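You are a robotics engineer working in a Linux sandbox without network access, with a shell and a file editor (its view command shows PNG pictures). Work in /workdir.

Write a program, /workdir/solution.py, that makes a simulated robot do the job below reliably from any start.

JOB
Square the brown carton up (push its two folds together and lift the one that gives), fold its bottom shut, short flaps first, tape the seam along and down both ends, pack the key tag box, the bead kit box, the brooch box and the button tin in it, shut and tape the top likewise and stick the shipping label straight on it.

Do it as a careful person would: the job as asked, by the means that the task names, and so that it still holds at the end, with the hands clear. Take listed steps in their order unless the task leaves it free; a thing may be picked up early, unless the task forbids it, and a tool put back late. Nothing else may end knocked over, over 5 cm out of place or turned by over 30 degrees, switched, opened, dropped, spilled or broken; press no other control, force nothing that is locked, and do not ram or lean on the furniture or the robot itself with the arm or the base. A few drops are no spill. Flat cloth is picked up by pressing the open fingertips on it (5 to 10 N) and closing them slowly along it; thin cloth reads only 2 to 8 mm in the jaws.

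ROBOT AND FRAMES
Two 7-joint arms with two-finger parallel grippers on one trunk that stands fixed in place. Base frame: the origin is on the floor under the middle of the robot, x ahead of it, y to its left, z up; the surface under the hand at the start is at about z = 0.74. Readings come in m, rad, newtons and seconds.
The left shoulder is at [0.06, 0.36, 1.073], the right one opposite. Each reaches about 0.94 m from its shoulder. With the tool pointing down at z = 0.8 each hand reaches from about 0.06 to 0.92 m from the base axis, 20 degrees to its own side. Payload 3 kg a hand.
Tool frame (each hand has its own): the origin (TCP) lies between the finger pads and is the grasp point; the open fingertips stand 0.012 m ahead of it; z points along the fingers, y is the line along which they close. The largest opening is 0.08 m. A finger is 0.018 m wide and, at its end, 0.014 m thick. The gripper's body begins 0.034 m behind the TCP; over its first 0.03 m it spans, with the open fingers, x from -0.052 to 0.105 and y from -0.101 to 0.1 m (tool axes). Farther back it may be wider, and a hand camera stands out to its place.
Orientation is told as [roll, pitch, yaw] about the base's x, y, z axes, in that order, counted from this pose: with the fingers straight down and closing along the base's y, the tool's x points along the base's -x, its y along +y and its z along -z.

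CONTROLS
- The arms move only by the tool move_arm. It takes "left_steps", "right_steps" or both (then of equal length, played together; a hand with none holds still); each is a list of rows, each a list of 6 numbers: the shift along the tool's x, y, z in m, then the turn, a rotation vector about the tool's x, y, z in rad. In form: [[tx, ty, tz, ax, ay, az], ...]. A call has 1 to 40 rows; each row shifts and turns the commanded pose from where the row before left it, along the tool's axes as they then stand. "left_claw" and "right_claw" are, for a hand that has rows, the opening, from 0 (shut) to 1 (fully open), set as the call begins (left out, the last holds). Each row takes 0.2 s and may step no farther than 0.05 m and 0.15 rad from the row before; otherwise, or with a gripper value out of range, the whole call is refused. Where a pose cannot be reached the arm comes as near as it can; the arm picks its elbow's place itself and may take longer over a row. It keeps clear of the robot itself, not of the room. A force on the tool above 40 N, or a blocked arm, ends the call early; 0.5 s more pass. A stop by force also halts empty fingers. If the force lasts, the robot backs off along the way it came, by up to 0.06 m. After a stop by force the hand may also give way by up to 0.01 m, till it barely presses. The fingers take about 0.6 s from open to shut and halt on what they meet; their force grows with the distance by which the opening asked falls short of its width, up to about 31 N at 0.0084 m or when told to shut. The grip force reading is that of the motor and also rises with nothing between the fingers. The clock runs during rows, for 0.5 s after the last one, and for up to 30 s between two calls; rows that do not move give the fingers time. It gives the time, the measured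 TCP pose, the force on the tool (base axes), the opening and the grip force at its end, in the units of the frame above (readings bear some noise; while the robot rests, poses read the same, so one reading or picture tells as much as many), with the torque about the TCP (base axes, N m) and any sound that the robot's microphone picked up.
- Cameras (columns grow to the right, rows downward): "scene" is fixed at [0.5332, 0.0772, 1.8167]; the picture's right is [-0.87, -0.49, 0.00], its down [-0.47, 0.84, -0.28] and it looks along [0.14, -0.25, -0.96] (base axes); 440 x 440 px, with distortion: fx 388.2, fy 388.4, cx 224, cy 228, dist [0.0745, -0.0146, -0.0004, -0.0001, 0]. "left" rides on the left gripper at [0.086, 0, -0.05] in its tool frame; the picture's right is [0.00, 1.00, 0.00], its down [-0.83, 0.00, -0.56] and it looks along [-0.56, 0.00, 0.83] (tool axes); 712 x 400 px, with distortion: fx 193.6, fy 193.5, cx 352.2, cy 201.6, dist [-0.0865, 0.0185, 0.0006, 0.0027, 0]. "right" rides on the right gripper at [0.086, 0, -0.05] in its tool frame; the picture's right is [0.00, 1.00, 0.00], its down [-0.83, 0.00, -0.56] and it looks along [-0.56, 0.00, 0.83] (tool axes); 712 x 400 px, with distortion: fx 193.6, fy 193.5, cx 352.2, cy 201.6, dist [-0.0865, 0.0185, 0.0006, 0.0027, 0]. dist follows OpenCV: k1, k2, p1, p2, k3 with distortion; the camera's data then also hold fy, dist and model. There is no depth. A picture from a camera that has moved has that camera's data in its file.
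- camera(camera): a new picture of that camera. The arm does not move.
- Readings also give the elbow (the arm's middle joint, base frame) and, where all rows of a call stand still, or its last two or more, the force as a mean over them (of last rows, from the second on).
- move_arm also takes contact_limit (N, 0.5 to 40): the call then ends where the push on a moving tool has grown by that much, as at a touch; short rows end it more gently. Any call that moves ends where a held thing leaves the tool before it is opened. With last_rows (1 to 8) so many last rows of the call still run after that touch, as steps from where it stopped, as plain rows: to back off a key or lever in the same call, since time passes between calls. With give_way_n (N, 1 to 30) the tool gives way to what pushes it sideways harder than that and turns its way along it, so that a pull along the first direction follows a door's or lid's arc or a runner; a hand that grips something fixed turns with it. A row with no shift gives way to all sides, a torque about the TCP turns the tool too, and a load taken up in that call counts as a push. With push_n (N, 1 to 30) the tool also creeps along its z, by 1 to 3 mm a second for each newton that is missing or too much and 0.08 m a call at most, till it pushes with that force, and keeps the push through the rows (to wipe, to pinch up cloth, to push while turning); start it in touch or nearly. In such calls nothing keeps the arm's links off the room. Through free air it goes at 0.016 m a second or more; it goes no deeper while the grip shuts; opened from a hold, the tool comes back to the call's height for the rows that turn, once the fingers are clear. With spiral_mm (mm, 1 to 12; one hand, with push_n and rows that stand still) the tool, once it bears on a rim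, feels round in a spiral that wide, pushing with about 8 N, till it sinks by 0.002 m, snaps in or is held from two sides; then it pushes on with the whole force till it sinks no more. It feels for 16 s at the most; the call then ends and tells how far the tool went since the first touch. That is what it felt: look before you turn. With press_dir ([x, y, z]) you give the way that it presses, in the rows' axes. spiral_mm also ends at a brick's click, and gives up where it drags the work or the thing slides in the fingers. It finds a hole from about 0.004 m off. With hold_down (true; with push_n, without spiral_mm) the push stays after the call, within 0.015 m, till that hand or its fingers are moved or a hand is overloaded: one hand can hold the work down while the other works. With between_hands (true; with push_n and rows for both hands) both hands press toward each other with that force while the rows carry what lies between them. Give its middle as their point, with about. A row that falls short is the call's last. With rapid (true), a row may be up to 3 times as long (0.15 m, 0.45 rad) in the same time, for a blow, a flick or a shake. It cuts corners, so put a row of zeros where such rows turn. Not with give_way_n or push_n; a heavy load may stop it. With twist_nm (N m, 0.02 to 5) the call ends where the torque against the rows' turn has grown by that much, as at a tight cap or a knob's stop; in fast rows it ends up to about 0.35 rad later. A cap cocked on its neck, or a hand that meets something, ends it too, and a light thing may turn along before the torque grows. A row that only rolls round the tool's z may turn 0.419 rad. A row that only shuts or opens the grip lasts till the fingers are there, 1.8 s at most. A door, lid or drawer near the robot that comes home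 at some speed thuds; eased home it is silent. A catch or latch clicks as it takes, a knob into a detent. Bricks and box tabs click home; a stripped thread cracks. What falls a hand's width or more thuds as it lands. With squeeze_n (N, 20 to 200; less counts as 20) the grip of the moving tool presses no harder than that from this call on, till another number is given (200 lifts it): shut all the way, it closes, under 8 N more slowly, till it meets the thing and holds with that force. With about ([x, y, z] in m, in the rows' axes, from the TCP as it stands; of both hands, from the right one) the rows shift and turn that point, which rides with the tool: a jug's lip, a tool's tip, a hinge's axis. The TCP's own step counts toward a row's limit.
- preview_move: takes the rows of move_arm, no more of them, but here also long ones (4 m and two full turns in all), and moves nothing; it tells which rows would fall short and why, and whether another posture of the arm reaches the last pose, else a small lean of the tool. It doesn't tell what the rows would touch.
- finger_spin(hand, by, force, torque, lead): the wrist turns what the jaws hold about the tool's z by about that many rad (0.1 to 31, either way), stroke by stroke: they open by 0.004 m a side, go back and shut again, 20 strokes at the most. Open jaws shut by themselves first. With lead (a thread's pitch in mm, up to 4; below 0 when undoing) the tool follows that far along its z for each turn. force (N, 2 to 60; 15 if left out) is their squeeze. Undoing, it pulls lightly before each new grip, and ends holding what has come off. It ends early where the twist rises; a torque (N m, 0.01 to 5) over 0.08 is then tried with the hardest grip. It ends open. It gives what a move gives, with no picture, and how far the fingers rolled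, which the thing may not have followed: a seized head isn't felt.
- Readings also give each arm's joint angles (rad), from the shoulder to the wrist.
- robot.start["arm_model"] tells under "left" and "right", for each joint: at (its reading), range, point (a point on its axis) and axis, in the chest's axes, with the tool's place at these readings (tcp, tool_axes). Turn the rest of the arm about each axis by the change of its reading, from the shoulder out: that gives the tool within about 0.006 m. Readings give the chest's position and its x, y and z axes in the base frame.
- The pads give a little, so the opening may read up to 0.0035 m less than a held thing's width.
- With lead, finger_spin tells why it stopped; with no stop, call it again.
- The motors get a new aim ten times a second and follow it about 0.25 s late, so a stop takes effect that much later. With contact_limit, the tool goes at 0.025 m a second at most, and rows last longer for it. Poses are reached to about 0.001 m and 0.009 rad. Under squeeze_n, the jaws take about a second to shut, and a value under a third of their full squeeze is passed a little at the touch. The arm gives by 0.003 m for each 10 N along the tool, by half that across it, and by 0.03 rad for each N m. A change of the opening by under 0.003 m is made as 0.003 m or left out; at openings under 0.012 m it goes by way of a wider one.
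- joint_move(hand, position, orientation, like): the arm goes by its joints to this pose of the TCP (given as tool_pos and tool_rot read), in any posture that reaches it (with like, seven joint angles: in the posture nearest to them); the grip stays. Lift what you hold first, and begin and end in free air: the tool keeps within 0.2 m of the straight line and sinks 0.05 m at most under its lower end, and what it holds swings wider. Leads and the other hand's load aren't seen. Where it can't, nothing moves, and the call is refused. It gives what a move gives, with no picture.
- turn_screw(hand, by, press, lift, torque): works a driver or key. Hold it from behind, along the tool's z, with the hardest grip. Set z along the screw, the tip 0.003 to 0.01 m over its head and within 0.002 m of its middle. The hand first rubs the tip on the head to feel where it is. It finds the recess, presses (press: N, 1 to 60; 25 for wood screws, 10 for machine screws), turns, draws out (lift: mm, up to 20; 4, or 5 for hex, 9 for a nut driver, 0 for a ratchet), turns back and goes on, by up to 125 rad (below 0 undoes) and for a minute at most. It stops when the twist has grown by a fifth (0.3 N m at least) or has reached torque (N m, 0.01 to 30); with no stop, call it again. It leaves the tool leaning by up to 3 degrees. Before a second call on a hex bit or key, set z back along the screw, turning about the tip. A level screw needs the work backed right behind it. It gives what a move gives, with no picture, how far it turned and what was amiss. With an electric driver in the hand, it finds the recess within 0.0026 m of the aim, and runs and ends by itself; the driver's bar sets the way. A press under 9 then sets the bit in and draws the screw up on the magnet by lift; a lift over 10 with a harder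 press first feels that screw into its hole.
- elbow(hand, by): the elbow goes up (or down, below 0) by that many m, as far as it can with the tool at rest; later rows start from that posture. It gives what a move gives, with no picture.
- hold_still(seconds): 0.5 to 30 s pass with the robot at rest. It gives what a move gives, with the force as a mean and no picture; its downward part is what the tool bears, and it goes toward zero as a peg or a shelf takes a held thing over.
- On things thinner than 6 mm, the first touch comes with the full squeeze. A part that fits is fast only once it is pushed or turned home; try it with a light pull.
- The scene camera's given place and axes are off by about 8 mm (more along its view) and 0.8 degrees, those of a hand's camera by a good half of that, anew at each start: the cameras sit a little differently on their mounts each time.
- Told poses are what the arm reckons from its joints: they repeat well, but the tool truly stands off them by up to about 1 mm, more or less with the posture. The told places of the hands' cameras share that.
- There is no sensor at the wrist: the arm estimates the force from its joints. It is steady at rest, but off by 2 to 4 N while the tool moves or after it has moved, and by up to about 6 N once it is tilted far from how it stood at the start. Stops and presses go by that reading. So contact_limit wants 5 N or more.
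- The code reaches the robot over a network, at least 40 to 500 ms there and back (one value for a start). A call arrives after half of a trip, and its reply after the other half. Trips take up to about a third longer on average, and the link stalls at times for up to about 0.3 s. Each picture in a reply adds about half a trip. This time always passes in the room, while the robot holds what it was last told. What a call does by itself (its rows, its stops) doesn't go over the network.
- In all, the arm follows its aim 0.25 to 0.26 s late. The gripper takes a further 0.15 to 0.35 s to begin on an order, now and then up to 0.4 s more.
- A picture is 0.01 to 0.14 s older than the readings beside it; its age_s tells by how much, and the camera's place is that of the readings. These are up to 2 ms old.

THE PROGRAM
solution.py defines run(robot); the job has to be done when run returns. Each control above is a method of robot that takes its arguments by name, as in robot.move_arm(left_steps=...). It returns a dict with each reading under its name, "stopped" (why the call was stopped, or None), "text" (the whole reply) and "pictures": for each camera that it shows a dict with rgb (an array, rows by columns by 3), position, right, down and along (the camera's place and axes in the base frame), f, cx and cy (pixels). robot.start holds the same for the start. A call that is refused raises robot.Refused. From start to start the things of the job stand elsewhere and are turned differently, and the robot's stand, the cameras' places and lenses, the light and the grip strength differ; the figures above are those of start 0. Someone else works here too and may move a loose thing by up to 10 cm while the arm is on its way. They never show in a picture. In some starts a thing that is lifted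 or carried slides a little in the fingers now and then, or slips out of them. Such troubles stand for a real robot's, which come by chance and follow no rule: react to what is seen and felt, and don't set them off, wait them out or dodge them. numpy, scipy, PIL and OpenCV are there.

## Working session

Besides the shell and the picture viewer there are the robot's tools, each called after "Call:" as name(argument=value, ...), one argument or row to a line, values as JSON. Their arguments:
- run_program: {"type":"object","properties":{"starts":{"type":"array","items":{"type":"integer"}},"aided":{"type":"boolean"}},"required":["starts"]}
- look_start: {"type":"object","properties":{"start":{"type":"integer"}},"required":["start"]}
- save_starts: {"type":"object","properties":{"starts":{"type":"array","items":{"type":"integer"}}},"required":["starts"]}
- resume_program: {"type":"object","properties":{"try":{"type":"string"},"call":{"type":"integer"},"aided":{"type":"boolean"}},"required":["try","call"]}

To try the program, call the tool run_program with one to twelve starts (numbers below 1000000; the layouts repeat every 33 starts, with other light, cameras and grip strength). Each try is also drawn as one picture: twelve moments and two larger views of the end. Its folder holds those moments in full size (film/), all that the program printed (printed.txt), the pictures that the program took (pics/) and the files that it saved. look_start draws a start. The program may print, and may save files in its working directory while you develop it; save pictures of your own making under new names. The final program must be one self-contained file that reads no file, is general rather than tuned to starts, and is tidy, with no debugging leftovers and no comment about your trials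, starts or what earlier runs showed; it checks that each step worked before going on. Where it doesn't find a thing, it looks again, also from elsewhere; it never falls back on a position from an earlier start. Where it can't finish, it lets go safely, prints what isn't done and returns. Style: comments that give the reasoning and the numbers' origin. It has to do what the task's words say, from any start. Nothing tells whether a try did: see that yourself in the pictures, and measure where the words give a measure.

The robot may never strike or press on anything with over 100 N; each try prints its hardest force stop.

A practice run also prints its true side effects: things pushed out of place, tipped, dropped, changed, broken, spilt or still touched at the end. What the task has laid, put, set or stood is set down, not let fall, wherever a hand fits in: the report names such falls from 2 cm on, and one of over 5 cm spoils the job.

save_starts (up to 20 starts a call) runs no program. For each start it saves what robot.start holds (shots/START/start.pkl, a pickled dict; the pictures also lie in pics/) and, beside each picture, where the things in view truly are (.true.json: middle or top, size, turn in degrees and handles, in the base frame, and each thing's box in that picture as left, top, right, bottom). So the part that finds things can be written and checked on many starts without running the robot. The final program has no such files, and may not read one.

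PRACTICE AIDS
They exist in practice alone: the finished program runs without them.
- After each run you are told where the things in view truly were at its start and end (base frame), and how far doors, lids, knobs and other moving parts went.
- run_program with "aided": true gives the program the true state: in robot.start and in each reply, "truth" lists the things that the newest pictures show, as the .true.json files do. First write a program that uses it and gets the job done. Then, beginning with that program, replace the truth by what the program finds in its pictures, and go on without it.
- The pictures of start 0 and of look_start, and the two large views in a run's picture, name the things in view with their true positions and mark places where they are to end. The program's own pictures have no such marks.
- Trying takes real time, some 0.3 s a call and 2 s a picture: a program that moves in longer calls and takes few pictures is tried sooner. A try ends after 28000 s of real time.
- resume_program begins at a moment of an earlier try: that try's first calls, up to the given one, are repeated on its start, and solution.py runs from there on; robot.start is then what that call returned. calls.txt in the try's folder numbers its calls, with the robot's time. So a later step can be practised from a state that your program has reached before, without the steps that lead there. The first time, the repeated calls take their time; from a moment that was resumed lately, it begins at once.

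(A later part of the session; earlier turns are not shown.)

```bash
cd /workdir; cat src/b_arm.py
```

```text
# ---------------------------------------------------------------- the arms
# The rows of move_arm are followed by the least joint motion, so where the joints end up depends on
# the posture that a path is begun in. Paths are therefore rehearsed on this model of the arm (link
# lengths and ranges as in robot.start["arm_model"], the ranges less 0.035 rad that the arm keeps off).

HANDS = ('left', 'right')
DOWN = np.diag([-1., 1., -1.])          # the tool's axes at orientation [0, 0, 0]
JOINT_LOW = vec(-2.862, -1.728, -2.862, 0.105, -2.862, -0.576, -3.648)
JOINT_HIGH = vec(2.862, 1.728, 2.862, 3.037, 2.862, 3.124, 2.077)
SHOULDER = {'left': vec(0.06, 0.36, 1.073), 'right': vec(0.06, -0.36, 1.073)}
MIRROR = {'left': vec(-1, 1, -1, 1, -1, 1, -1), 'right': np.ones(7)}
LINKS = np.array([(0, 0, 0), (0, 0, 0), (0, 0, 0.316), (0.0825, 0, 0), (-0.0825, 0, 0.384), (0, 0, 0),
                  (-0.088, 0, 0.107)])
FLANGE = 0.1                            # from the last joint to the TCP
SAFE_HEIGHT = 1.1                       # a hand is clear of all that stands on the table from here up


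def spins(k, angles):
    """Rotations about the coordinate axis k by an array of angles in rad."""
    i, j = (k + 1) % 3, (k + 2) % 3
    R = np.zeros(np.shape(angles) + (3, 3))
    R[..., k, k] = 1
    R[..., i, i] = R[..., j, j] = np.cos(angles)
    R[..., j, i] = np.sin(angles)
    R[..., i, j] = -np.sin(angles)
    return R


def chain(hand, Q):
    """For postures Q (n x 7): the tool's axes and place, and each joint's place and axis."""
    R, p = np.eye(3)[None], np.tile(SHOULDER[hand], (len(Q), 1))
    places, directions = [], []
    for i in range(7):
        k = 1 if i % 2 else 2
        p = p + R @ LINKS[i]
        R = R @ spins(k, Q[:, i] * MIRROR[hand][i])
        places.append(p)
        directions.append(R[:, :, k] * MIRROR[hand][i])
    return R, p + R[:, :, 2] * FLANGE, np.stack(places, 1), np.stack(directions, 1)


def postures(hand, T, samples=48):
    """Postures that reach T: the last joint is sampled and the other six follow in closed form."""
    q7 = np.tile(np.linspace(JOINT_LOW[6], JOINT_HIGH[6], samples), 2)
    branch = np.repeat([1., -1.], samples)
    R6 = T[:3, :3] @ spins(2, -q7 * MIRROR[hand][6])
    reach = SHOULDER[hand] - T[:3, 3] + R6 @ (LINKS[6] + UP * FLANGE)
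    upper, fore = LINKS[2] + LINKS[3], LINKS[4]
    a, b = np.linalg.norm(upper), np.linalg.norm(fore)
    with np.errstate(invalid='ignore'):
        q4 = (np.pi - np.arccos((a * a + b * b - (reach * reach).sum(1)) / (2 * a * b))
              + np.arctan2(upper[0], upper[2]) + np.arctan2(-fore[0], fore[2]))
        v4 = spins(1, -q4) @ -upper - fore
        v6 = np.einsum('nji,nj->ni', R6, reach)
        q6 = np.arctan2(-v6[:, 0], v6[:, 2]) + branch * np.arccos(v4[:, 2] / np.hypot(v6[:, 0], v6[:, 2]))
    q6 = wrap(q6 - 1.3, 2 * np.pi) + 1.3
    u = np.einsum('nij,nj->ni', spins(1, q6), v6)
    q5 = wrap(np.arctan2(v4[:, 1], v4[:, 0]) - np.arctan2(u[:, 1], u[:, 0]), 2 * np.pi)
    S = R6 @ spins(1, -q6) @ spins(2, -q5) @ spins(1, -q4)
    Q = np.vstack([np.c_[np.arctan2(s * S[:, 1, 2], s * S[:, 0, 2]), s * np.arccos(np.clip(S[:, 2, 2], -1, 1)),
                         np.arctan2(s * S[:, 2, 1], -s * S[:, 2, 0]), q4, q5, q6, q7 * MIRROR[hand][6]]
                   for s in (1, -1)]) * MIRROR[hand]
    return Q[np.isfinite(Q).all(1)]


def freedom(hand, Q, avoid=()):
    """What is left of each range, in rad, and of the room round elbow and forearm (0.2 m count as 1 rad): the
    room to the trunk, to the table and to the boxes in `avoid`, each given by its frame and half sizes."""
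    left = np.minimum(Q - JOINT_LOW, JOINT_HIGH - Q)
    left[:, 3] = np.minimum(left[:, 3], Q[:, 3] - 0.6)      # the arm is straight at 0.47 rad
    _, _, places, directions = chain(hand, Q)
    elbow, wrist = places[:, 3], places[:, 4]
    # The forearm is 0.05 m thick round these points; toward the wrist it is cranked to the inner side.
    forearm = np.array([wrist + MIRROR[hand][0] * (aside * directions[:, 5] - back * directions[:, 4])
                        for back, aside in ((0, -0.02), (0, 0.08), (0.1, 0.07), (0.2, 0.04))])
    room = [np.hypot(*elbow[:, :2].T) - 0.2, elbow[:, 2] - 0.88, np.hypot(*wrist[:, :2].T) - 0.25,
            forearm[..., 2].min(0) - TABLE - 0.05]
    room += [np.linalg.norm(np.maximum(np.abs(at(inv(frame), forearm)) - half, 0), axis=2).min(0) - 0.05
             for frame, half in avoid]
    return np.c_[left, 5 * np.transpose(room)]


def follow(hand, Q, path, avoid=()):
    """Yields postures, joint places and freedoms along the path as the arm would go it from each of Q."""
    Q = np.array(Q, float).reshape(-1, 7)
    for T in densify(path):
        before = Q
        for _ in range(2):
            R, p, places, directions = chain(hand, Q)
            D = T[:3, :3] @ R.transpose(0, 2, 1)
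            error = np.c_[T[:3, 3] - p, 0.15 * (D[:, 2, 1] - D[:, 1, 2]), 0.15 * (D[:, 0, 2] - D[:, 2, 0]),
                          0.15 * (D[:, 1, 0] - D[:, 0, 1])]
            J = np.concatenate([np.cross(directions, p[:, None] - places), 0.3 * directions], 2)
            Q = Q + (J @ np.linalg.solve(J.transpose(0, 2, 1) @ J + 2.5e-5 * np.eye(6), error[..., None]))[..., 0]
        # Near a singular posture the joints race or the tool falls behind; both count as lost freedom.
        yield Q, places, np.c_[freedom(hand, Q, avoid), 2 * (0.5 - np.abs(Q - before).max(1)),
                               1 - 250 * np.linalg.norm(error, axis=1)]


def rehearse(hand, Q, path, avoid=()):
    """The least freedom along the path for each starting posture; below 0 the path is not followed."""
    return np.min([free.min(1) for _, _, free in follow(hand, Q, path, avoid)], 0)


def best_posture(hand, path, avoid=()):
    """The posture to begin the path in, with its least freedom."""
    Q = postures(hand, path[0])
    Q = Q[freedom(hand, Q).min(1) > -0.1]
    if not len(Q):
        return None, -9.
    least = rehearse(hand, Q, path, avoid)
    # The arm won't keep to the rehearsal exactly, so the postures nearby must not do much worse.
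    least = np.minimum(least, np.where(np.abs(Q[:, None] - Q).max(2) < 0.3, least + 0.4, 9).min(1))
    return Q[least.argmax()], least.max()


class Arms:
    """Moves the hands along paths of absolute poses and keeps the newest readings."""

    def __init__(self, robot):
        self.robot, self.now, self.fixtures, self.sounds = robot, robot.start, [], ''
        self.aim = {hand: self.measured(hand) for hand in HANDS}

    def measured(self, hand):
        tilt = Rotation.from_euler('xyz', self.now[hand + '_tool_rot']).as_matrix()
        return pose(self.now[hand + '_tool_pos'], tilt @ DOWN)

    def force(self, hand):
        return np.array(self.now[hand + '_contact_force'])

    def width(self, hand):
        return self.now[hand + '_width']

    def holds(self, hand):
        return self.now[hand + '_gripper_force'] > 10 and self.width(hand) > 0.015

    def joints(self, hand):
        return np.array(self.now[hand + '_joint angles'])

    def move(self, paths, step=0.04, spin=7, opening=None, dwell=0, **options):
        """Takes each hand of `paths` through its poses, in step with the other, in rows of at most `step`
        and `spin`. Returns whether a touch that was asked for ended the move."""
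        paths = {hand: [path] if isinstance(path, np.ndarray) else path for hand, path in paths.items()}
        dense = {hand: [self.aim[hand]] for hand in paths}
        for goals in zip(*paths.values()):
            n = max(pieces(dense[hand][-1], goal, step, spin) for hand, goal in zip(paths, goals))
            for hand, goal in zip(paths, goals):
                begin = dense[hand][-1]
                dense[hand] += [blend(begin, goal, (i + 1) / n) for i in range(n)]
        dense = {hand: path + [path[-1]] * dwell for hand, path in dense.items()}
        claws = {hand + '_claw': float(np.clip(gap / 0.08, 0, 1)) for hand, gap in (opening or {}).items()}
        for first in range(0, len(next(iter(dense.values()))) - 1, 40):
            part = {hand: path[first:first + 41] for hand, path in dense.items()}
            steps = {hand + '_steps': [self.row(A, B) for A, B in zip(path, path[1:])] for hand, path in part.items()}
            self.now = self.robot.move_arm(**steps, **claws, **options)
            claws = {}
            if self.arrive({hand: path[-1] for hand, path in part.items()}, 'contact_limit' in options):
                return True
        return False

    def arrive(self, goals, touch=False):
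        """Takes note of how a move ended. Gives whether it was by a touch, and raises what else has stopped it."""
        stopped = self.now['stopped']
        # The arm gives 0.3 mm a newton; what lies beyond twice that was not reached.
        short = [hand for hand, T in goals.items() if angle_between(self.measured(hand), T) > 4
                 or distance(self.measured(hand), T) > 0.006 + np.linalg.norm(self.force(hand)) / 1500]
        self.aim.update({hand: self.measured(hand) if short else T for hand, T in goals.items()})
        self.sounds += ''.join(line for line in self.now['text'].splitlines() if line.startswith('heard'))
        if stopped:     # a stop also takes the push off a hand that holds still
            self.aim = {hand: self.measured(hand) for hand in HANDS}
        if stopped and 'left the tool' in stopped:
            raise Slipped('what was held has left the hand')
        if stopped and not touch:
            raise Trouble(stopped)
        if short and not stopped:
            raise Hindered('the %s hand fell short' % short[0])
        return bool(stopped)

    @staticmethod
    def row(A, B):
        D = inv(A) @ B
        return [float(v) for v in (*D[:3, 3], *Rotation.from_matrix(D[:3, :3]).as_rotvec())]

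    def grip(self, opening, **options):
        self.move({hand: self.aim[hand] for hand in opening}, opening=opening, **options)

    def swing(self, hand, T, posture):
        """Goes to T in the given posture, by the joints."""
        orientation = Rotation.from_matrix(T[:3, :3] @ DOWN).as_euler('xyz')
        try:
            self.now = self.robot.joint_move(hand=hand, position=T[:3, 3].tolist(), orientation=orientation.tolist(),
                                             like=posture.tolist())
        except self.robot.Refused:
            raise Hindered('the %s arm finds no way' % hand)
        self.arrive({hand: T})

    @staticmethod
    def overhead(hand, T):
        """The pose from which T is come down on: at a safe height, and no farther out than is easily reached."""
        wrist = at(T, (0, 0, -0.2)) + UP * max(0., SAFE_HEIGHT - T[2, 3])
        out = (wrist - SHOULDER[hand]) * (1, 1, 0)
        excess = max(0., np.linalg.norm(out) - np.sqrt(max(0.68 ** 2 - (wrist[2] - SHOULDER[hand][2]) ** 2, 0.1)))
        return shifted(T, wrist - at(T, (0, 0, -0.2)) - excess * unit(out))

    def ease(self, hand, path, avoid=()):
        """The freedom that a path leaves the arm at best."""
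        return best_posture(hand, [self.overhead(hand, path[0])] + path, [*self.fixtures, *avoid])[1]

    def easiest(self, hand, paths, avoid=(), enough=9):
        """The number of the first path that leaves the arm enough freedom, or of the one that leaves it most."""
        return int(np.argmax([min(self.ease(hand, path, avoid), enough) for path in paths]))

    def ease_now(self, hand, path, avoid=()):
        """The freedom that a path leaves the arm if it is gone from the present posture."""
        return rehearse(hand, self.joints(hand), [self.aim[hand]] + path, [*self.fixtures, *avoid])[0]

    def prepare(self, hand, path, avoid=()):
        """Brings a hand over the beginning of a path, in a posture that can go all of it."""
        way = [self.overhead(hand, self.aim[hand]), self.overhead(hand, path[0])]
        posture, direct = None, self.ease_now(hand, way + path, avoid)
        if direct < 0.45:
            posture, best = best_posture(hand, way[1:] + path, [*self.fixtures, *avoid])
        if posture is None or direct > best - min(0.15, abs(best) / 4):
            self.move({hand: way})
        else:
            self.move({hand: way[0]})
            self.swing(hand, way[1], posture)

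    def prepare_all(self, paths, middle, avoid=()):
        """Prepares the hands in turn, first the one nearest to the middle, unless the other arm is in its way."""
        order = sorted(paths, key=lambda hand: np.linalg.norm(self.aim[hand][:2, 3] - middle))
        try:
            for hand in order:
                self.prepare(hand, paths[hand], avoid)
        except Hindered:
            for hand in order[::-1]:
                self.prepare(hand, paths[hand], avoid)
```

```bash
cd /workdir; cat src/a_geom.py; cat src/c_poses.py
```

```text
from contextlib import suppress
from itertools import count, product

import cv2
import numpy as np
from scipy import ndimage, optimize
from scipy.spatial.transform import Rotation

# ---------------------------------------------------------------- geometry
# Poses are 4 x 4 matrices, lengths are in metres and angles in degrees unless said otherwise.

UP = np.array([0., 0., 1.])
TABLE = 0.74


class Trouble(Exception):
    """A step did not work and cannot be made good."""


class Slipped(Trouble):
    """What a hand held has left it."""


class Hindered(Trouble):
    """A hand has stopped short of its aim without touching anything, as it does before the other arm."""


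def vec(*values):
    return np.array(values, float)


def unit(v):
    return np.asarray(v, float) / np.linalg.norm(v)


def sind(angle):
    return np.sin(np.radians(angle))


def cosd(angle):
    return np.cos(np.radians(angle))


def heading(v):
    return np.degrees(np.arctan2(v[1], v[0]))


def wrap(angle, period=360):
    return (angle + period / 2) % period - period / 2


def turn(axis, angle):
    return Rotation.from_rotvec(unit(axis) * np.radians(angle)).as_matrix()


def pose(place=(0, 0, 0), rotation=np.eye(3)):
    T = np.eye(4)
    T[:3, :3], T[:3, 3] = rotation, place
    return T


def level(x, y, z, yaw):
    return pose((x, y, z), turn(UP, yaw))


def inv(T):
    return pose(-T[:3, :3].T @ T[:3, 3], T[:3, :3].T)


def at(T, points):
    return np.asarray(points, float) @ T[:3, :3].T + T[:3, 3]


def shifted(T, offset):
    return pose(T[:3, 3] + offset, T[:3, :3])


def raised(T, height):
    return shifted(T, UP * height)


def backed(T, distance):
    """The tool pose T drawn back along its fingers."""
    return T @ pose((0, 0, -distance))


def axes(z, x):
    """The rotation with that z axis whose x axis lies as near to x as it can."""
    z = unit(z)
    x = unit(np.asarray(x, float) - np.dot(x, z) * z)
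    return np.column_stack([x, np.cross(z, x), z])


def placed(point, rotation, local):
    """The pose with that rotation which brings its own point `local` to `point`."""
    return pose(np.asarray(point, float) - rotation @ np.asarray(local, float), rotation)


def about(point, axis, angle):
    return placed(point, turn(axis, angle), point)


def angle_between(A, B):
    return np.degrees(np.arccos(np.clip((np.trace(A[:3, :3].T @ B[:3, :3]) - 1) / 2, -1, 1)))


def distance(A, B):
    return np.linalg.norm(A[:3, 3] - B[:3, 3])


def blend(A, B, share):
    spin = Rotation.from_matrix(A[:3, :3].T @ B[:3, :3]).as_rotvec()
    return pose(A[:3, 3] + share * (B[:3, 3] - A[:3, 3]),
                A[:3, :3] @ Rotation.from_rotvec(spin * share).as_matrix())


def pieces(A, B, step, spin):
    return max(1, int(np.ceil(max(distance(A, B) / step, angle_between(A, B) / spin) - 1e-3)))


def densify(path, step=0.02, spin=4):
    dense = [path[0]]
    for A, B in zip(path, path[1:]):
        n = pieces(A, B, step, spin)
        dense += [blend(A, B, (i + 1) / n) for i in range(n)]
    return dense


def sweep(first, last, step):
    """Values from first to last, both included, no farther apart than step."""
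    return np.linspace(first, last, max(1, int(np.ceil(abs(last - first) / step - 1e-6))) + 1)


# ---------------------------------------------------------------- the things, and how the hands meet them
# The flat carton's frame lies on the table under its middle: x runs from the fold that gives when it
# is lifted to the other fold, y toward the top flaps. The box's frame lies in its middle: x runs
# along the seam toward the right hand, z toward the flaps that are up. Sizes are the things' own.

LEN, WID, HGT, FLAP, CARD = 0.22, 0.15, 0.101, 0.075, 0.0035
END, SIDE, TOP = LEN / 2 + CARD, WID / 2 + CARD, HGT / 2 + CARD     # outer faces, from the box's middle
ON_FLAPS, ON_BOTTOM = TABLE + FLAP + HGT / 2, TABLE + 0.052         # heights of the standing box's middle
FLAPS = {'right': (1, 0), 'left': (-1, 0), 'far': (0, 1), 'near': (0, -1)}      # outward, in the box's frame
WORK_YAW, TAPE_YAW, LABEL_YAW = -87, -53, -38       # headings of the seam at which the arms have most freedom
# Each of the goods has its colour and its half sizes; the fingers close along its y.
GOODS = {'bead kit box': ('purple', vec(0.0425, 0.024, 0.017)), 'brooch box': ('pink', vec(0.025, 0.03, 0.016)),
         'key tag box': ('green', vec(0.045, 0.0225, 0.014)), 'button tin': ('yellow', vec(0.0255, 0.0255, 0.014))}
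LABEL, LABEL_HEIGHT = vec(0.057, 0.038), TABLE + 0.075      # its half sizes, and where it lies on the feeder
LABEL_GOAL, SLANTS = pose((0, -0.033, TOP)), (0, -12, 12, -25)      # on one long flap, as the leaflet shows it
SPIN_RANGE, DRAG_RANGE = (-124, -30), (-105, -45)      # headings that the line between the hands may have
DRAG_REACH = 0.125                      # half of the distance at which upright hands leave each other room
TIP = vec(-0.009, 0, 0.012)             # the fingertips' edge on the side away from the camera
FINGERTIP = vec(0, 0, 0.012)
OUTWARD = {'left': -1, 'right': 1}      # each hand's side, along the carton's x


def together(stages):
    """Turns a list of poses for both hands into a path for each hand."""
    return {hand: [stage[hand] for stage in stages] for hand in stages[0]}


def rolled(frame, angle):
    return frame @ pose(rotation=turn((1, 0, 0), angle))


def leaning(lean, camera):
    """The fingers down and by `lean` toward the level direction `camera`, on which side the camera is."""
    return axes(vec(*camera, 0) * sind(lean) - UP * cosd(lean), vec(*camera, 0) * cosd(lean) + UP * sind(lean))


def drag_pose(hand, frame, height):
    """Shut fingertips `height` over the flat carton, on their side of the frame."""
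    end = OUTWARD[hand]
    return frame @ placed((end * DRAG_REACH, 0, 2 * CARD + height), leaning(0, (end, 0)), FINGERTIP)


def fold_poses(flat, angle, press, rise=0., down=0.):
    """The hands on the two folds when the tube is open by `angle` and its lower wall rises by `rise`
    toward the left. They press `press` into the folds, and the right hand `down` along its wall."""
    span = LEN + 0.002
    foot = vec(span / 2 - WID / 2 * cosd(min(angle, 90)), 0, CARD)      # keeps the tube's middle in place
    wall = vec(cosd(angle - rise), 0, sind(angle - rise))
    left_fold = foot + span * vec(-cosd(rise), 0, sind(rise))
    right_fold = foot + (WID - down) * wall
    # The left hand leans back before the rising wall, but keeps its camera higher than the goods. In the
    # end the wall lies against the hand's body, 0.043 m beside and 0.057 m behind the fingertips.
    back = np.clip(angle - 50, 0, 20)
    height = 0.018 * sind(back) + np.interp(angle, (45, 70), (0, 0.012))
    slope = cosd(angle) / sind(angle) if angle > 45 else 1.
    body = (height + 0.043 * sind(back) + 0.057 * cosd(back)) * slope - 0.043 * cosd(back) + 0.057 * sind(back)
    left = left_fold + vec(press - CARD * sind(angle) + min(height * slope, body), 0, height - CARD)
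    # The right hand leans over the tube and hooks its fingers round the fold, to push it down as well.
    over = np.interp(angle, (35, 75), (0, 44))
    lap = np.interp(angle, (40, 70), (CARD, 0.009))
    right = right_fold + vec(CARD * sind(angle) - press, 0, 0.6 * CARD * sind(over))
    return {'left': flat @ placed(left, leaning(-back, (-1, 0)), TIP),
            'right': flat @ placed(right, leaning(over, (1, 0)), TIP - (0, 0, lap))}


def clamp_pose(hand, box, along, press, near):
    """A hand with its open fingertips end-on against its end wall, `along` from the middle toward the box's z,
    where its camera is. Set across the wall's width, the four fingertips also hold the tube square. They
    slip if they lean much, so the wrist is only 10 degrees higher and `near` degrees nearer to the robot."""
    end, camera = OUTWARD[hand], box[:3, 2]
    lean = camera @ (10 * UP + near * np.cross(box[:3, 0], UP))
    # At 0.04 m from the middle, the hand's body clears the table while the box lies on its side.
    point = at(box, (end * (END - press + 0.009 * abs(sind(lean))), 0.04, along))
    return placed(point, axes(-end * cosd(lean) * box[:3, 0] - sind(lean) * camera, camera), FINGERTIP)


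def roll_paths(hand, box, goal, along):
    """A hand's ways of clamping the box, taking it up, round its seam by a quarter turn and down to `goal`."""
    high = TABLE + np.hypot(SIDE, HGT / 2 + FLAP) + 0.025
    first, last = raised(box, high - box[2, 3]), raised(goal, high - goal[2, 3])
    way = [box] + [blend(first, last, share) for share in sweep(0, 1, 1 / 9)] + [goal]
    return [[clamp_pose(hand, box, along, -0.025, near)] + [clamp_pose(hand, T, along, 0.006, near) for T in way]
            + [clamp_pose(hand, goal, along, -0.02, near)] for near in (-8, 0, 8)]


def on_flap(flap, angle, radius):
    """The point of the box that lies `radius` from a flap's crease when that is folded in by `angle`."""
    outward = vec(*FLAPS[flap], 0)
    crease = outward * (END - CARD / 2, SIDE - CARD / 2, 0) + UP * HGT / 2
    return crease + radius * (UP * cosd(angle) - outward * sind(angle))


def flap_pose(box, flap, angle, radius=FLAP + 0.0005, beside=0.):
    """The right hand's fingertips on the outside of a flap that is folded by `angle`: `radius` from its crease
    and then `beside` outward. They press down by 0.003 m, which is 8 N and keeps the light box in place."""
    outward = vec(*FLAPS[flap], 0)
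    face = outward * cosd(angle) + UP * sind(angle)
    point = on_flap(flap, angle, radius) + face * CARD / 2 + outward * beside - UP * 0.003
    if outward[0]:
        # Leaning so, the hand with its camera fits between the upright long flaps down to 0.02 m under the rim.
        return box @ placed(point + (0, 0.013, -CARD), leaning(24, (0, 1)), TIP)
    # A lean lifts the camera over the far flap, which is folded first.
    return box @ placed(point, leaning(15 if flap == 'near' else 0, (0, 1)), FINGERTIP)


def brace_pose(box, height):
    """The right hand's open fingertips `height` over the edge of the upright right flap, leaning out of the way."""
    return box @ placed(on_flap('right', 0, FLAP + height), leaning(-22, (1, 0)), FINGERTIP)


def opening_pose(box, angle):
    """The left hand's fingertips as they draw the near flap outward to `angle` (below 0): first by its edge,
    pressing on it, and farther round with their own edge on its inner face."""
    radius = np.interp(angle, (-115, -85, -50, 0), (0.068, 0.07, FLAP - 0.002, FLAP + 0.0005))
    lift = 0.009 * max(0., -cosd(angle) / sind(-angle)) if angle < -90 else 0.
    return box @ placed(on_flap('near', angle, radius) + (-0.062, 0, lift - 0.003), leaning(0, (0, -1)), FINGERTIP)


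def raising_pose(box, angle, radius=0.064):
    """The left hand's fingertips outside the near flap, leaning so that they can get under it."""
    return box @ placed(on_flap('near', angle, radius), turn(UP, -40) @ leaning(-30, (0, -1)), FINGERTIP)


def spin_pose(hand, frame, reach):
    """A hand with its open fingers against the wall that lies `reach` to its side of the frame. Only their
    flat sides grip, so the right hand stands upright; the left one leans out, to leave the wrists room."""
    end = OUTWARD[hand]
    lean, roll, depth = (2, 8, 0.022) if hand == 'right' else (-25, 0, 0.03)
    return frame @ placed((end * reach, 0, TOP - depth), turn((1, 0, 0), roll) @ leaning(lean, (end, 0)), TIP)


def hold_pose(box, height):
    """The left hand with one finger on each long flap, leaning away from where the gun comes."""
    return box @ placed((-0.09, 0, TOP + height), leaning(45, (1, 0)), TIP)


# The gun's frame lies in its middle: x from the handle to the roller, z up while it lies on the table.
# It is taken next to the roll, where the roller has the least leverage on the grip.
GUN_GRIP = pose((-0.04, -0.0165, 0), leaning(28, (1, 0)))
ROLLER, ROLLER_RADIUS, GUN_MIDDLE = vec(0.141, -0.05, 0), 0.012, 0.029
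ROLL, ROLL_RADIUS, HANDLE = vec(0.038, 0.007, 0), 0.055, vec(-0.0865, -0.0165, 0)


def gun_pose(box, x, z, lean):
    """The gun with its roller's rim x beyond the box's end and z over its top, and its handle `lean` ahead."""
    rotation = axes((0, -1, 0), (sind(lean), 0, -cosd(lean)))
    return box @ placed((END + ROLLER_RADIUS + x, 0, TOP + ROLLER_RADIUS + z), rotation, ROLLER)


def gun_grips():
    """Grips on the handle from its four sides and on the roll's faces, as far as they keep the hand off the gun."""
    grips = [rolled(pose((x, -0.0165, 0)), side) @ pose(rotation=leaning(lean, (1, 0)))
             for x in (-0.045, -0.07) for side in (0, 90, 180, 270) for lean in (-20, 0, 28, 50)]
    grips += [pose(ROLL - 0.036 * vec(cosd(way), sind(way), 0), axes((cosd(way), sind(way), 0), (-sind(way), cosd(way), 0)))
              for way in range(0, 360, 20)]
    return [grip for plain in grips for grip in (plain, plain @ level(0, 0, 0, 180))
            if clearance(gun_points(np.eye(4)), hand_boxes([grip])) > -0.005]


def laying_poses(home, spare):
    """The gun flat at home, or tipped up from there round the roll's rim and round the roller, for a hand that holds
    it from another side: tipped by less than 65 degrees, it sinks flat. One that lies upside down is first stood on
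    its edge at the spare place, or at least brought there."""
    tipped = [frame @ about(ROLLER, (0, 1, 0), pitch) @ about((0, -0.06 * np.sign(roll), -GUN_MIDDLE), (1, 0, 0), roll)
              for frame, roll in ((home, -40), (home, -52), (home, 40), (home, 52), (spare, -85)) for pitch in (0, 15, 30)]
    return [home, rolled(spare, 180)] + [raised(gun, TABLE - gun_points(gun)[:, 2].min()) for gun in tipped]


def tape_way(box):
    """The gun's way: down beside the end wall, up it, round the corner without touching it, along the seam
    to beyond its middle, and up till the tape parts. The leans keep the roll off the box and the table."""
    return [gun_pose(box, *stage) for stage in (
        (0.04, 0.07, -56), (0.012, -0.064, -56), (0.006, -0.012, -56), (0, 0.01, -35), (-0.024, 0.008, -10),
        (-0.14, 0, -10), (-0.095, 0.11, -20))]


def packing_pose(box, y, height):
    """Where one of the goods lies across the box, with its middle at that y and that height over the table."""
    return box @ level(0, y, TABLE + height - box[2, 3], 90)


def pinch_pose(frame, x, z, pitch, slant):
    """Shut fingertips, one over the other, at x and z of a label's frame (x runs toward the end that isn't held).
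    Their pads slope down by `pitch`. Turning them in their own plane, by `slant`, doesn't bend the label."""
    ahead = vec(cosd(pitch), 0, -sind(pitch)) * cosd(slant) + (0, sind(slant), 0)
    return frame @ placed((x, 0, z), axes(ahead, (0, 1, 0)), FINGERTIP)


def peel_path(label, slant):
    """The lower finger goes under the end that the feeder holds out; from the fourth pose on the label is drawn up.
    The pitch lets the hand's body clear the table."""
    return [pinch_pose(label, x, z, 42, slant) for x, z in (
        (-0.09, 0.13), (-0.09, 0.05), (-0.06, 0.013), (-0.038, 0.01), (-0.035, 0.02), (-0.02, 0.06), (-0.02, 0.14))]


def lay_path(goal, slant):
    """The label hangs at 50 degrees. Its free end is set down first, and the rest follows on an arc round it.
    The last two poses take the fingers away."""
    arc = [(LABEL[0] - 0.096 * cosd(angle), 0.096 * sind(angle), 42) for angle in (50, 42, 34, 26)]
    path = [pinch_pose(goal, *stage, slant)
            for stage in arc + [(-0.034, 0.028, 48), (-0.036, 0.019, 55), (-0.07, 0.02, 55), (-0.15, 0.1, 55)]]
    return [raised(path[0], 0.06), raised(path[0], 0.01)] + path


def rub_pose(frame, x, z):
    """The right hand's open fingertips across a label that lies at that frame, leaning away from the left hand."""
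    return frame @ placed((x, 0, z), leaning(-20, (1, 0)), (0.009, 0, 0.012))


def grasp_pose(name, spin, offset, depth, lean=0., tilt=0.):
    """The left hand on one of the goods, in its frame: `offset` from its middle toward the camera, with the
    fingertips `depth` under its top."""
    rotation = turn((1, 0, 0), tilt) @ leaning(lean, (-1, 0))
    return level(0, 0, 0, spin) @ pose((-offset, 0, GOODS[name][1][2] + FINGERTIP[2] - depth), rotation)


def view_pose(target, azimuth, distance=0.42, lean=20):
    """A hand whose camera looks at the target from that far, toward `azimuth`. The target is 12 degrees over
    the picture's middle, where the fingers don't hide it."""
    ahead = vec(cosd(azimuth), sind(azimuth), 0)
    eye = target - distance * (ahead * sind(lean + 22) - UP * cosd(lean + 22))
    return placed(eye, leaning(-lean, -ahead[:2]), (0.086, 0, -0.05))


def hand_points(opening):
    """Points on the outside of fingers, body, camera and wrist, in the tool's frame."""
    fingers = [(x, side * (opening / 2 + y), z) for x in (-0.01, 0.01) for side in (-1, 1)
               for y, z in ((0, 0.012), (0.014, 0.012), (0.02, -0.01), (0.026, -0.03))]
    body = [(x, y, z) for x, z in ((-0.032, -0.034), (0.032, -0.034), (-0.032, -0.1), (0.032, -0.1))
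            for y in sweep(-0.1, 0.1, 0.025)]
    camera = [(x, y, z) for x, z in ((-0.052, -0.045), (0.065, -0.056), (0.101, -0.056), (0.11, -0.075))
              for y in (-0.025, 0, 0.025)]
    wrist = [(0.05 * cosd(a), 0.05 * sind(a), z) for a in range(0, 360, 45) for z in (-0.13, -0.19, -0.25)]
    return np.array(fingers + body + camera + wrist)


def hand_boxes(tools):
    """Body, camera and wrist of a hand at these poses, with the 0.01 m that the robot keeps its arms apart."""
    return [(T @ pose((x, 0, z)), half) for T in tools for x, z, half in (
        (0, -0.067, (0.045, 0.11, 0.045)), (0.05, -0.075, (0.07, 0.035, 0.035)), (0, -0.18, (0.06, 0.06, 0.09)))]


def clearance(points, things):
    """How far the points keep from things that are given as boxes, by their frames and half sizes."""
    return min([1] + [np.min((np.abs(at(inv(frame), points)) - half).max(-1)) for frame, half in things])


def work_points():
    """Points of hands and carton where they come near the table, for work at the origin."""
    flat, upright, low = (level(0, 0, z, WORK_YAW) for z in (TABLE, ON_FLAPS, ON_BOTTOM))
    lying = rolled(raised(flat, SIDE), 90)
    tools = [T for angle in (0, 45, 90) for T in fold_poses(flat, angle, -0.012).values()]
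    for hand in HANDS:
        tools += [clamp_pose(hand, box, along, press, 0) for press in (-0.025, 0.006) for box, along in
                  ((lying, 0.035), (lying, -0.02), (rolled(upright, 180), -0.02), (low, 0.035))]
        tools += [spin_pose(hand, level(0, 0, ON_BOTTOM, yaw), END + 0.025) for yaw in sweep(*SPIN_RANGE, 15)]
    return np.vstack([at(T, hand_points(0.04)) for T in tools] + [flat_points(flat)]
                     + [drum(flat, 0, np.hypot(END, SIDE) + 0.01, 0.001)])


def gun_points(gun):
    return np.vstack(gun_shape(gun) + [drum(gun, ROLLER, ROLLER_RADIUS, 0.027)])


def flat_points(flat):
    return at(flat, [(x, y, 0.005) for x in sweep(-0.187, 0.187, 0.04) for y in sweep(-0.126, 0.126, 0.04)])
```

```bash
cd /workdir; sed -n 1,420p src/e_job.py
```

```text
# ---------------------------------------------------------------- the job

# The hand's body just fits between the short flaps, so the goods go in a row across the middle, two high.
# For each: the grasp's offset and lean, which let the camera clear the near rim, then its y and its height.
PACKING = (('bead kit box', 0.029, 8, 0.03, 0.032), ('brooch box', 0, 12, -0.046, 0.035),
           ('key tag box', 0.029, 8, 0.031, 0.056), ('button tin', 0, 12, -0.045, 0.054))


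class Job:
    """The steps of the job. Each goes on from the state that it finds, so that it can be tried again."""

    def __init__(self, robot):
        self.robot, self.arms = robot, Arms(robot)
        self.mounts = {hand: np.zeros(6) for hand in HANDS}
        self.views = {hand: View(hand, robot.start['pictures'][hand], self.mounts) for hand in HANDS}      # the newest
        self.site = vec(0.62, -0.11)        # where both arms have most freedom for all that is done to the carton
        self.box, self.bottom = None, 0     # its frame, and how far the lower flaps are folded in
        self.flaps, self.former = np.zeros(4), []       # the upper flaps' angles, and those that they may still have
        self.inside = {}                    # how much the open box showed of each of the goods' colours
        self.gun_state = 'at home'          # or 'in use', or 'astray'

    def steps(self):
        return (('looking at the table', self.survey), ('making room', self.make_room),
                ('squaring the carton up', self.square_up), ('standing it bottom up', self.stand_up),
                ('folding the bottom', self.fold), ('taping the bottom', self.tape),
                ('turning it over', self.turn_over), ('packing', self.pack), ('folding the top', self.fold),
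                ('taping the top', self.tape), ('labelling', self.stick_label))

    def attempt(self, name, step):
        """Tries a step till it works, and gives whether it did. It bears with a dozen slips, or four other troubles."""
        troubles = 0
        while troubles < 12:
            try:
                if troubles and self.box is not None:
                    self.measure_box()
                step()
                return True
            except Trouble as trouble:
                print('Trouble in %s: %s' % (name, trouble))
                troubles += 1 if isinstance(trouble, Slipped) else 3
                self.let_go()
        return False

    def let_go(self):
        """Puts down what the hands hold, and draws them back from what they touch."""
        arms = self.arms
        with suppress(Trouble):
            if arms.holds('right') and self.gun_state == 'in use':
                arms.move({'right': raised(arms.measured('right'), 0.08)}, step=0.01)
                self.put_gun()
        for hand in HANDS:
            with suppress(Trouble):
                if arms.holds(hand):
                    self.set_down([raised(arms.aim[hand], TABLE + 0.015 - arms.aim[hand][2, 3])], hand)
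            if arms.aim[hand][2, 3] < SAFE_HEIGHT - 0.01:
                with suppress(Trouble):
                    arms.grip({hand: arms.width(hand) + 0.014})
                with suppress(Trouble):
                    back = backed(arms.aim[hand], 0.03)
                    arms.move({hand: [back, raised(back, 0.06)]}, step=0.01)

    # ------------------------------------------------------------ looking and feeling

    def picture(self, hand):
        picture = self.robot.camera(camera=hand)['pictures'][hand]
        self.views[hand] = View(hand, picture, self.mounts, self.views[hand].table)
        return self.views[hand]

    def look(self, poses):
        with suppress(Hindered):        # a picture from wherever the hand has got to is of use as well
            self.arms.prepare_all({hand: [T] * 2 for hand, T in poses.items()}, self.site)
            self.arms.move(poses, opening={hand: 0.08 for hand in poses})
        return [self.picture(hand) for hand in poses]

    def retire(self, hand):
        """Takes a hand out of the other one's way, to where its camera still has the site in view."""
        watching = shifted(view_pose(vec(*self.site, ON_FLAPS), 55 * OUTWARD[hand]), (-0.08, -0.28 * OUTWARD[hand], 0))
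        if distance(self.arms.aim[hand], watching) > 0.01:
            self.arms.prepare(hand, [watching] * 2)
            self.arms.grip({hand: 0.08})

    def seek(self, name, find, hands, near, round_by=0.):
        """Looks for a thing where it was last seen, and then from farther off and from other sides."""
        for azimuths, away in (((-55, 55 + round_by), 0.42), ((-40, 40), 0.56), ((-95, 95), 0.5)):
            found = find(self.look({hand: view_pose(near[:3, 3], azimuths[HANDS.index(hand)], away) for hand in hands}))
            if found is not None:
                return found
        raise Trouble('the %s is not to be seen' % name)

    def approach(self, name, find, place, plan, avoid=()):
        """Brings the hands to the first poses of the paths plan(place), which are over the thing, and looks at
        it again from there. If it has been moved, begins anew. Gives the thing's place."""
        for _ in range(4):
            paths = plan(place)
            self.arms.prepare_all(paths, self.site, avoid)
            self.arms.move({hand: path[0] for hand, path in paths.items()}, opening={hand: 0.08 for hand in paths})
            seen = find([self.picture(hand) for hand in paths])
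            if seen is not None and distance(seen, place) < 0.012 and angle_between(seen, place) < 8:
                return seen
            place = self.seek(name, find, list(paths), place) if seen is None else seen
        raise Trouble('the %s does not stay in place' % name)

    def feel(self, hand, direction, force, give, reach):
        """Goes on in that direction till the hand pushes with `force`; `give` is how far it yields to a newton."""
        self.arms.move({hand: self.arms.aim[hand]}, dwell=1)
        free, gone = self.arms.force(hand), 0.
        for _ in range(20):
            missing = force - (free - self.arms.force(hand)) @ direction
            if abs(missing) < 1.5:
                return gone
            step = min(missing * give, 0.004)
            gone += step
            if gone > reach:
                break
            self.arms.move({hand: shifted(self.arms.aim[hand], step * direction)}, dwell=2)
        raise Trouble('the %s hand feels nothing where the carton should be' % hand)

    def expect(self, flaps, angle):
        """Notes the angle at which those upper flaps are to rest. Till they are seen, they may also stand as before."""
        self.former.append(self.flaps)
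        self.flaps = np.where([flap in flaps for flap in FLAPS], angle, self.flaps)

    def see_box(self, views):
        def on_its_side(floor, skew):
            return rolled(raised(floor, CARD / 2 + (SIDE - CARD / 2) * cosd(skew)), 90)
        if self.box[2, 2] < 0.5:
            found = find_carton(views, on_its_side, level(*self.box[:2, 3], TABLE, heading(self.box[:3, 0])),
                                [np.zeros(4)], [self.bottom] * 4)
            if found is None:
                return None
            if abs(found[1]) > 20:
                raise Trouble('the carton does not stay square')
            self.box = on_its_side(found[0], 0)
        else:
            found = find_carton(views, lambda box, skew: box, self.box, [self.flaps] + self.former, [self.bottom] * 4)
            if found is None:
                return None
            self.box, self.flaps, self.former = found[0], found[2], []
        return self.box

    def measure_box(self, hands=HANDS):
        """The box is light and yields a little to every touch. A hand that is not named looks on from where it is.
        The right hand goes round with the box, to keep its end in view."""
        def find(views):
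            return self.see_box(views + [self.picture(hand) for hand in HANDS if hand not in hands])
        round_by = np.clip(heading(self.box[:3, 0]) - WORK_YAW, 0, 35)
        return self.seek('carton', find, hands, raised(self.box, 0.02), round_by)

    def see_flat(self, views):
        return find_flat(views, self.table)

    def survey(self):
        """Finds the things. The flat carton, seen from three sides by each hand, also shows how the cameras sit."""
        views = list(self.views.values())
        for x, away in ((0.65, 0.46), (0.58, 0.56)):
            for y, azimuth in ((0.3, 0), (0.05, 50), (0, 100)):
                views += self.look({hand: view_pose(vec(x, -0.15 - y * OUTWARD[hand], TABLE), azimuth * OUTWARD[hand], away)
                                    for hand in HANDS})
            for hand in HANDS:
                self.mounts[hand] = np.r_[camera_shift([view for view in views if view.hand == hand]), 0, 0, 0]
            self.table = find_table(views)
            self.flat = find_flat(views, self.table, calibrate=True)
            self.goods = {name: find_good(views, self.table, name) for name in GOODS}
            self.gun, self.label = find_gun(views, self.table), find_label(views, self.table)
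            things = {'flat carton': self.flat, 'tape gun': self.gun, 'label': self.label, **self.goods}
            missing = [name for name, place in things.items() if place is None]
            if not missing:
                break
        else:
            raise Trouble('not to be seen: ' + ', '.join(missing))
        columns = self.table[:, (GRID[0, :, 1] > -0.35) & (GRID[0, :, 1] < 0)]
        self.front = GRID[0, 0, 0] + CELL * np.median(columns.argmax(0))
        self.leaflet = find_leaflet(views, self.table, self.label)
        self.arms.fixtures = self.fixtures()

    # ------------------------------------------------------------ making room

    def fixtures(self):
        """What has to stay where it is, as boxes: the feeder, the gun and the leaflet."""
        return [(self.label @ pose((0.014, 0, -0.04)), (0.071, 0.06, 0.04)),
                (self.gun @ pose((0.066, 0, 0)), (0.087, 0.0625, GUN_MIDDLE)),
                (self.gun @ pose(HANDLE), (0.0665, 0.012, 0.015))] + self.leaflet

    def others(self, *names):
        """All that is on the table, as boxes, but for the named goods. The box's near flap may stand out."""
        carton = (self.flat, (0.187, 0.126, 0.008)) if self.box is None else (self.box, (END, SIDE + FLAP, TOP + FLAP))
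        return self.fixtures() + [carton] + [(T, GOODS[name][1]) for name, T in self.goods.items() if name not in names]

    def make_room(self):
        work, taping = work_points(), gun_points(tape_way(level(0, 0, ON_BOTTOM, TAPE_YAW))[0]) - 0.1 * UP

        def drawback(site):
            # The carton must stand on the table, and the left hand reaches 0.77 m with the fingers down.
            lack = (self.front + 0.095 - site[0], np.linalg.norm(site - SHOULDER['left'][:2]) - 0.77,
                    0.012 - clearance(work + (*site, 0), self.fixtures()),
                    0.012 - clearance(taping + (*site, 0), self.leaflet))
            return 10 * np.maximum(lack, 0).sum() + np.linalg.norm(site - self.site)
        self.site = min((vec(x, y) for x in sweep(0.5, 0.7, 0.01) for y in sweep(-0.22, 0.02, 0.01)), key=drawback)
        moved = []
        for _ in range(10):
            way = self.flat_way(self.flat)
            self.needed = np.vstack([np.vstack([work, taping]) + (*self.site, 0)]
                                    + [flat_points(T) for T in densify(way, 0.03, 10)])
            in_the_way = [name for name, place in self.goods.items()
                          if name not in moved and clearance(self.needed, [(place, GOODS[name][1])]) < 0.02]
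            if in_the_way:
                in_the_way.sort(key=lambda name: -self.grasps(name)[0][0])
                self.retire('right')
                self.put_aside(*in_the_way)
                moved.append(in_the_way[0])
            elif distance(self.flat, way[-1]) > 0.015 or angle_between(self.flat, way[-1]) > 6:
                self.drag()
            else:
                return
        raise Trouble('the flat carton does not come to its place')

    def flat_way(self, flat):
        """The shortest way to the site that keeps off the fixtures; it is turned at one place on the way."""
        def drawback(way):
            lack = [0.015 - clearance(flat_points(T), self.fixtures()) for T in densify(way, 0.04, 15)]
            return 10 * np.maximum(lack, 0).sum() + sum(map(distance, way, way[1:]))
        places = [flat[:2, 3], self.site] + [(x, y) for x in self.front + sweep(0.09, 0.27, 0.03)
                                             for y in sweep(-0.28, 0, 0.035)]
        return min(([flat, level(*place, TABLE, heading(flat[:3, 0])), level(*place, TABLE, WORK_YAW),
                     level(*self.site, TABLE, WORK_YAW)] for place in places), key=drawback)

    def drag(self):
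        """Both hands press on the flat carton with 10 N and take it along: they grip it better than the table."""
        def plan(flat):
            way = self.flat_way(flat)
            yaw = heading(flat[:3, 0])
            by = wrap(WORK_YAW - yaw)
            first = np.clip(np.mean(DRAG_RANGE) - by / 2, *DRAG_RANGE)
            last = np.clip(first + by, *DRAG_RANGE)
            # Where the left hand would have to stretch, both go toward it, as far as they stay on the carton.
            stretch = (SHOULDER['left'] - at(level(*flat[:3, 3], first), (-DRAG_REACH, 0, 0))) * (1, 1, 0)
            room = np.maximum(vec(0.165, 0.105, 0) - DRAG_REACH * np.abs(turn(UP, first - yaw)[:, 0]), 0)
            aside = np.clip(max(0, np.linalg.norm(stretch) - 0.7) * unit(stretch) @ flat[:3, :3], -room, room)
            frames = [level(*(T[:3, 3] + turn(UP, yaw + now - first) @ aside), now)
                      for T, now in zip(way, (first, first, last, last))]
            frames = densify(frames if abs(last - first - by) < 1 else frames[:3], 0.05, 6)
            return {hand: [drag_pose(hand, frames[0], 0.1), drag_pose(hand, frames[0], 0.012)]
                    + [drag_pose(hand, T, -0.004) for T in frames] + [drag_pose(hand, frames[-1], 0.05)]
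                    for hand in HANDS}
        paths = plan(self.approach('flat carton', self.see_flat, self.flat, plan))
        self.arms.move({hand: path[1] for hand, path in paths.items()}, opening={hand: 0 for hand in HANDS}, step=0.02)
        self.arms.move({hand: path[2] for hand, path in paths.items()}, step=0.005)
        self.flat = level(*self.site, TABLE, WORK_YAW)
        self.arms.move({hand: path[3:] for hand, path in paths.items()}, step=0.015, spin=5)
        self.flat = self.seek('flat carton', self.see_flat, HANDS, self.flat)

    def grasps(self, name, choices=None):
        """Grasps on one of the goods, best first, each with its merit: room round the hand, and plainness."""
        half, rated = GOODS[name][1], []
        spins = range(0, 360, 30 if name == 'button tin' else 180)
        offsets = (0, 0.02, -0.02) if half[0] > 0.04 else (0,)
        choices = choices or [(offset, depth, lean, tilt) for offset in offsets for depth in (0.018, 0.012)
                              for lean in (0, 20, -20) for tilt in (0, 12, -12, 22, -22)]
        things, points = self.others(name), hand_points(2 * half[1] + 0.016)
        for spin in spins:
            for offset, depth, lean, tilt in choices:
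                grasp = grasp_pose(name, spin, offset, depth, lean, tilt)
                tool = self.goods[name] @ grasp
                room = min(clearance(at(tool, points), things), at(tool, points)[:, 2].min() - TABLE, 0.008)
                awkward = abs(lean) / 20 + abs(tilt) / 8 + abs(offset) / 0.02 + abs(depth - 0.018) / 0.01 + tool[0, 0]
                rated.append((room - 0.0007 * awkward, grasp))
        return sorted(rated, key=lambda entry: -entry[0])

    def best_grasp(self, name, choices, onward):
        """The merit of the best grasp that the arm can make, the grasp and its path; onward(grasp) is what follows."""
        for merit, grasp in self.grasps(name, choices)[:40]:
            tool = self.goods[name] @ grasp
            path = [raised(tool, 0.075), tool, raised(tool, 0.06)] + onward(grasp)
            if self.arms.ease('left', path) > 0.1:
                return merit, grasp, path
        return -1, None, None

    def pick(self, name, choices, onward):
        """Takes one of the goods up with the left hand, and gives the grasp."""
        chosen = []

        def find(views):
            found = find_good(views, self.table, name)
            if found is None:
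                return None
            # Of the turns in which the thing looks the same, keep the one that it was known by.
            spin = wrap(heading(found[:3, 0]) - heading(self.goods[name][:3, 0]), 180) * (name != 'button tin')
            return level(*found[:3, 3], heading(self.goods[name][:3, 0]) + spin)

        def plan(place):
            self.goods[name] = place
            _, grasp, path = self.best_grasp(name, choices, onward)
            if grasp is None:
                raise Trouble('the %s is out of reach' % name)
            chosen.append(grasp)
            return {'left': path}

        self.goods[name] = self.approach(name, find, self.goods[name], plan)
        tool = self.goods[name] @ chosen[-1]
        self.arms.move({'left': raised(tool, 0.03)}, opening={'left': 2 * GOODS[name][1][1] + 0.016}, step=0.02)
        self.arms.move({'left': tool}, step=0.008)
        self.take_hold(name)
        self.arms.move({'left': raised(tool, 0.06)}, step=0.015)
        return chosen[-1]

    def take_hold(self, name):
        self.arms.grip({'left': 0}, squeeze_n=20)
        if abs(self.arms.width('left') - 2 * GOODS[name][1][1]) > 0.006:
            raise Slipped('the %s is not in the hand' % name)

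    def free_place(self, name, *following):
        """A place for one of the goods that is near by and leaves places for those that follow."""
        half = vec(0.045, 0.03, 0.017)      # the largest of the goods' sizes
        places = np.array([(x, y) for x in sweep(self.front + 0.06, 0.8, 0.015) for y in sweep(0.08, 0.46, 0.02)])
        around = np.array([(x, y, 0) for x in sweep(-0.045, 0.045, 0.015) for y in sweep(-0.03, 0.03, 0.015)])
        hand = at(grasp_pose(name, 0, 0, 0.012), hand_points(0.076))

        def lack(place, things):
            # It must lie on the table, outside the room that the work needs, and be easy to take up again.
            good, cell = level(*place, TABLE + half[2], 0), np.round((place + (0, 0.055) - GRID[0, 0]) / CELL)
            return np.maximum((0.1 * (not self.table[tuple(cell.astype(int))]), 0.03 - clearance(self.needed, [(good, half)]),
                               0.012 - clearance(at(good, np.vstack([around, hand])), things),
                               np.linalg.norm(place - SHOULDER['left'][:2]) - 0.73), 0).sum()
        now, later = (np.array([lack(place, things) for place in places])
                      for things in (self.others(name), self.others(name, *following)))
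        taken = np.maximum(0.105 - np.abs(places[:, None] - places).max(2), 0)

        def drawback(first):
            total, left = now[first], later + taken[first]
            for _ in following:
                total, left = total + left.min(), left + taken[left.argmin()]
            return 30 * total + np.linalg.norm(places[first] - self.goods[name][:2, 3])
        return places[min(range(len(places)), key=drawback)]

    def put_aside(self, name, *following):
        half, others, place = GOODS[name][1], self.others(name), self.free_place(name, *following)

        def goal(grasp):
            return min((level(*place, TABLE + half[2], yaw) for yaw in range(0, 360, 30 if name == 'button tin' else 180)),
                       key=lambda good: (good @ grasp)[0, 0])

        grasp = self.pick(name, None, lambda grasp: [raised(goal(grasp) @ grasp, 0.06), goal(grasp) @ grasp])
        # It is carried low, in case it slips, unless that takes it too near to the feeder.
        way = [raised(T, 0.06) for T in (self.goods[name], goal(grasp))]
        if min(clearance(np.vstack([block(T, 0, half), at(T @ grasp, hand_points(0.08))]), others)
               for T in densify(way)) < 0.015:
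            way = [raised(T, 0.05) for T in way]
        self.arms.move({'left': [T @ grasp for T in way] + [raised(goal(grasp) @ grasp, 0.025)]}, step=0.03)
        self.set_down([raised(goal(grasp) @ grasp, -0.003)])
        self.goods[name] = goal(grasp)
        self.arms.move({'left': raised(self.arms.aim['left'], 0.06)}, step=0.02)

    def set_down(self, path, hand='left'):
        self.arms.move({hand: path}, step=0.0025, contact_limit=6)
        self.arms.grip({hand: self.arms.width(hand) + 0.014})

    # ------------------------------------------------------------ the carton

    def square_up(self):
        if self.flat is None:
            return

        def plan(flat):
            stages = [fold_poses(flat, angle, 0.003) for angle in range(0, 136, 5)]
            return {hand: [raised(fold_poses(flat, 0, -0.012)[hand], 0.1)] + together(stages)[hand][:number]
                    for hand, number in (('left', 22), ('right', 28))}
        flat = self.approach('flat carton', self.see_flat, self.flat, plan)
        move, across = self.arms.move, flat[:3, 0]

        def lifted(press):
            poses = fold_poses(flat, 0, press)
            return {**poses, 'left': shifted(poses['left'], UP * 0.04 + across * 0.002)}

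        def opened(angle, rise=0.):
            return fold_poses(flat, angle, np.interp(angle, (14, 35), (0.009, 0.004)), rise)

        def right_alone(angles, press, down):
            return {'right': [fold_poses(flat, angle, press, down=down)['right'] for angle in angles]}

        beside = fold_poses(flat, 0, -0.012)
        move({hand: [raised(T, 0.03), raised(T, 0.004)] for hand, T in beside.items()},
             opening={hand: 0.04 for hand in HANDS}, step=0.012, dwell=1)
        move(beside, step=0.001)        # the fingertips come down to the table itself
        move(fold_poses(flat, 0, 0.007), step=0.002)
        # Lifting the left fold by 0.04 m while the folds are pushed together makes the tube spring open.
        move(lifted(0.007), step=0.006)
        # The arms give way, so 0.012 m on each side are about 25 N. Near its dead centre the tube needs time.
        move(lifted(0.012), step=0.001, dwell=12)
        move(together([opened(14, 10), opened(18, 5), opened(22)]), step=0.004)
        move(together([opened(angle) for angle in range(25, 71, 5)]), step=0.01, spin=3)
        move(together([fold_poses(flat, angle, 0.006, down=0.003) for angle in range(75, 106, 5)]), step=0.006)
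        # The creases spring back, so the right hand goes on alone to 137 degrees; then the tube rests square.
        move(right_alone([105], 0.006, 0.005), step=0.003)
        left = self.arms.aim['left']
        move({'left': [shifted(left, 0.02 * (UP - across)), shifted(left, 0.15 * UP - 0.13 * across)]}, step=0.02)
        move(right_alone(range(110, 131, 5), 0.002, 0.005), step=0.008)
        move(right_alone((135, 137), 0.002, 0.004), step=0.004)
        move(right_alone(range(130, 79, -5), 0, 0.003), step=0.012)
        self.flat, self.box = None, rolled(raised(flat, SIDE), 90)
        move({'right': shifted(self.arms.aim['right'], 0.03 * across + 0.06 * UP)}, step=0.01)
        self.measure_box()

    def roll(self, box, goal, along):
        """Clamps the box by its ends, gives it a quarter turn in the air and sets it down at `goal`."""
        paths = {}
        for hand in HANDS:
            choices = roll_paths(hand, box, goal, along)
            paths[hand] = choices[self.arms.easiest(hand, choices)]
        self.arms.prepare_all(paths, self.site)

        def go(part, **options):
            self.arms.move({hand: path[part] for hand, path in paths.items()}, **options)
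        go(0, opening={hand: 0.035 for hand in HANDS})
        go(1, step=0.006)
        go(slice(2, -2), step=0.02, spin=5)
        go(slice(-2, None), step=0.008)
        self.arms.move({hand: shifted(path[-1], 0.15 * UP + 0.02 * OUTWARD[hand] * goal[:3, 0])
                        for hand, path in paths.items()})
```

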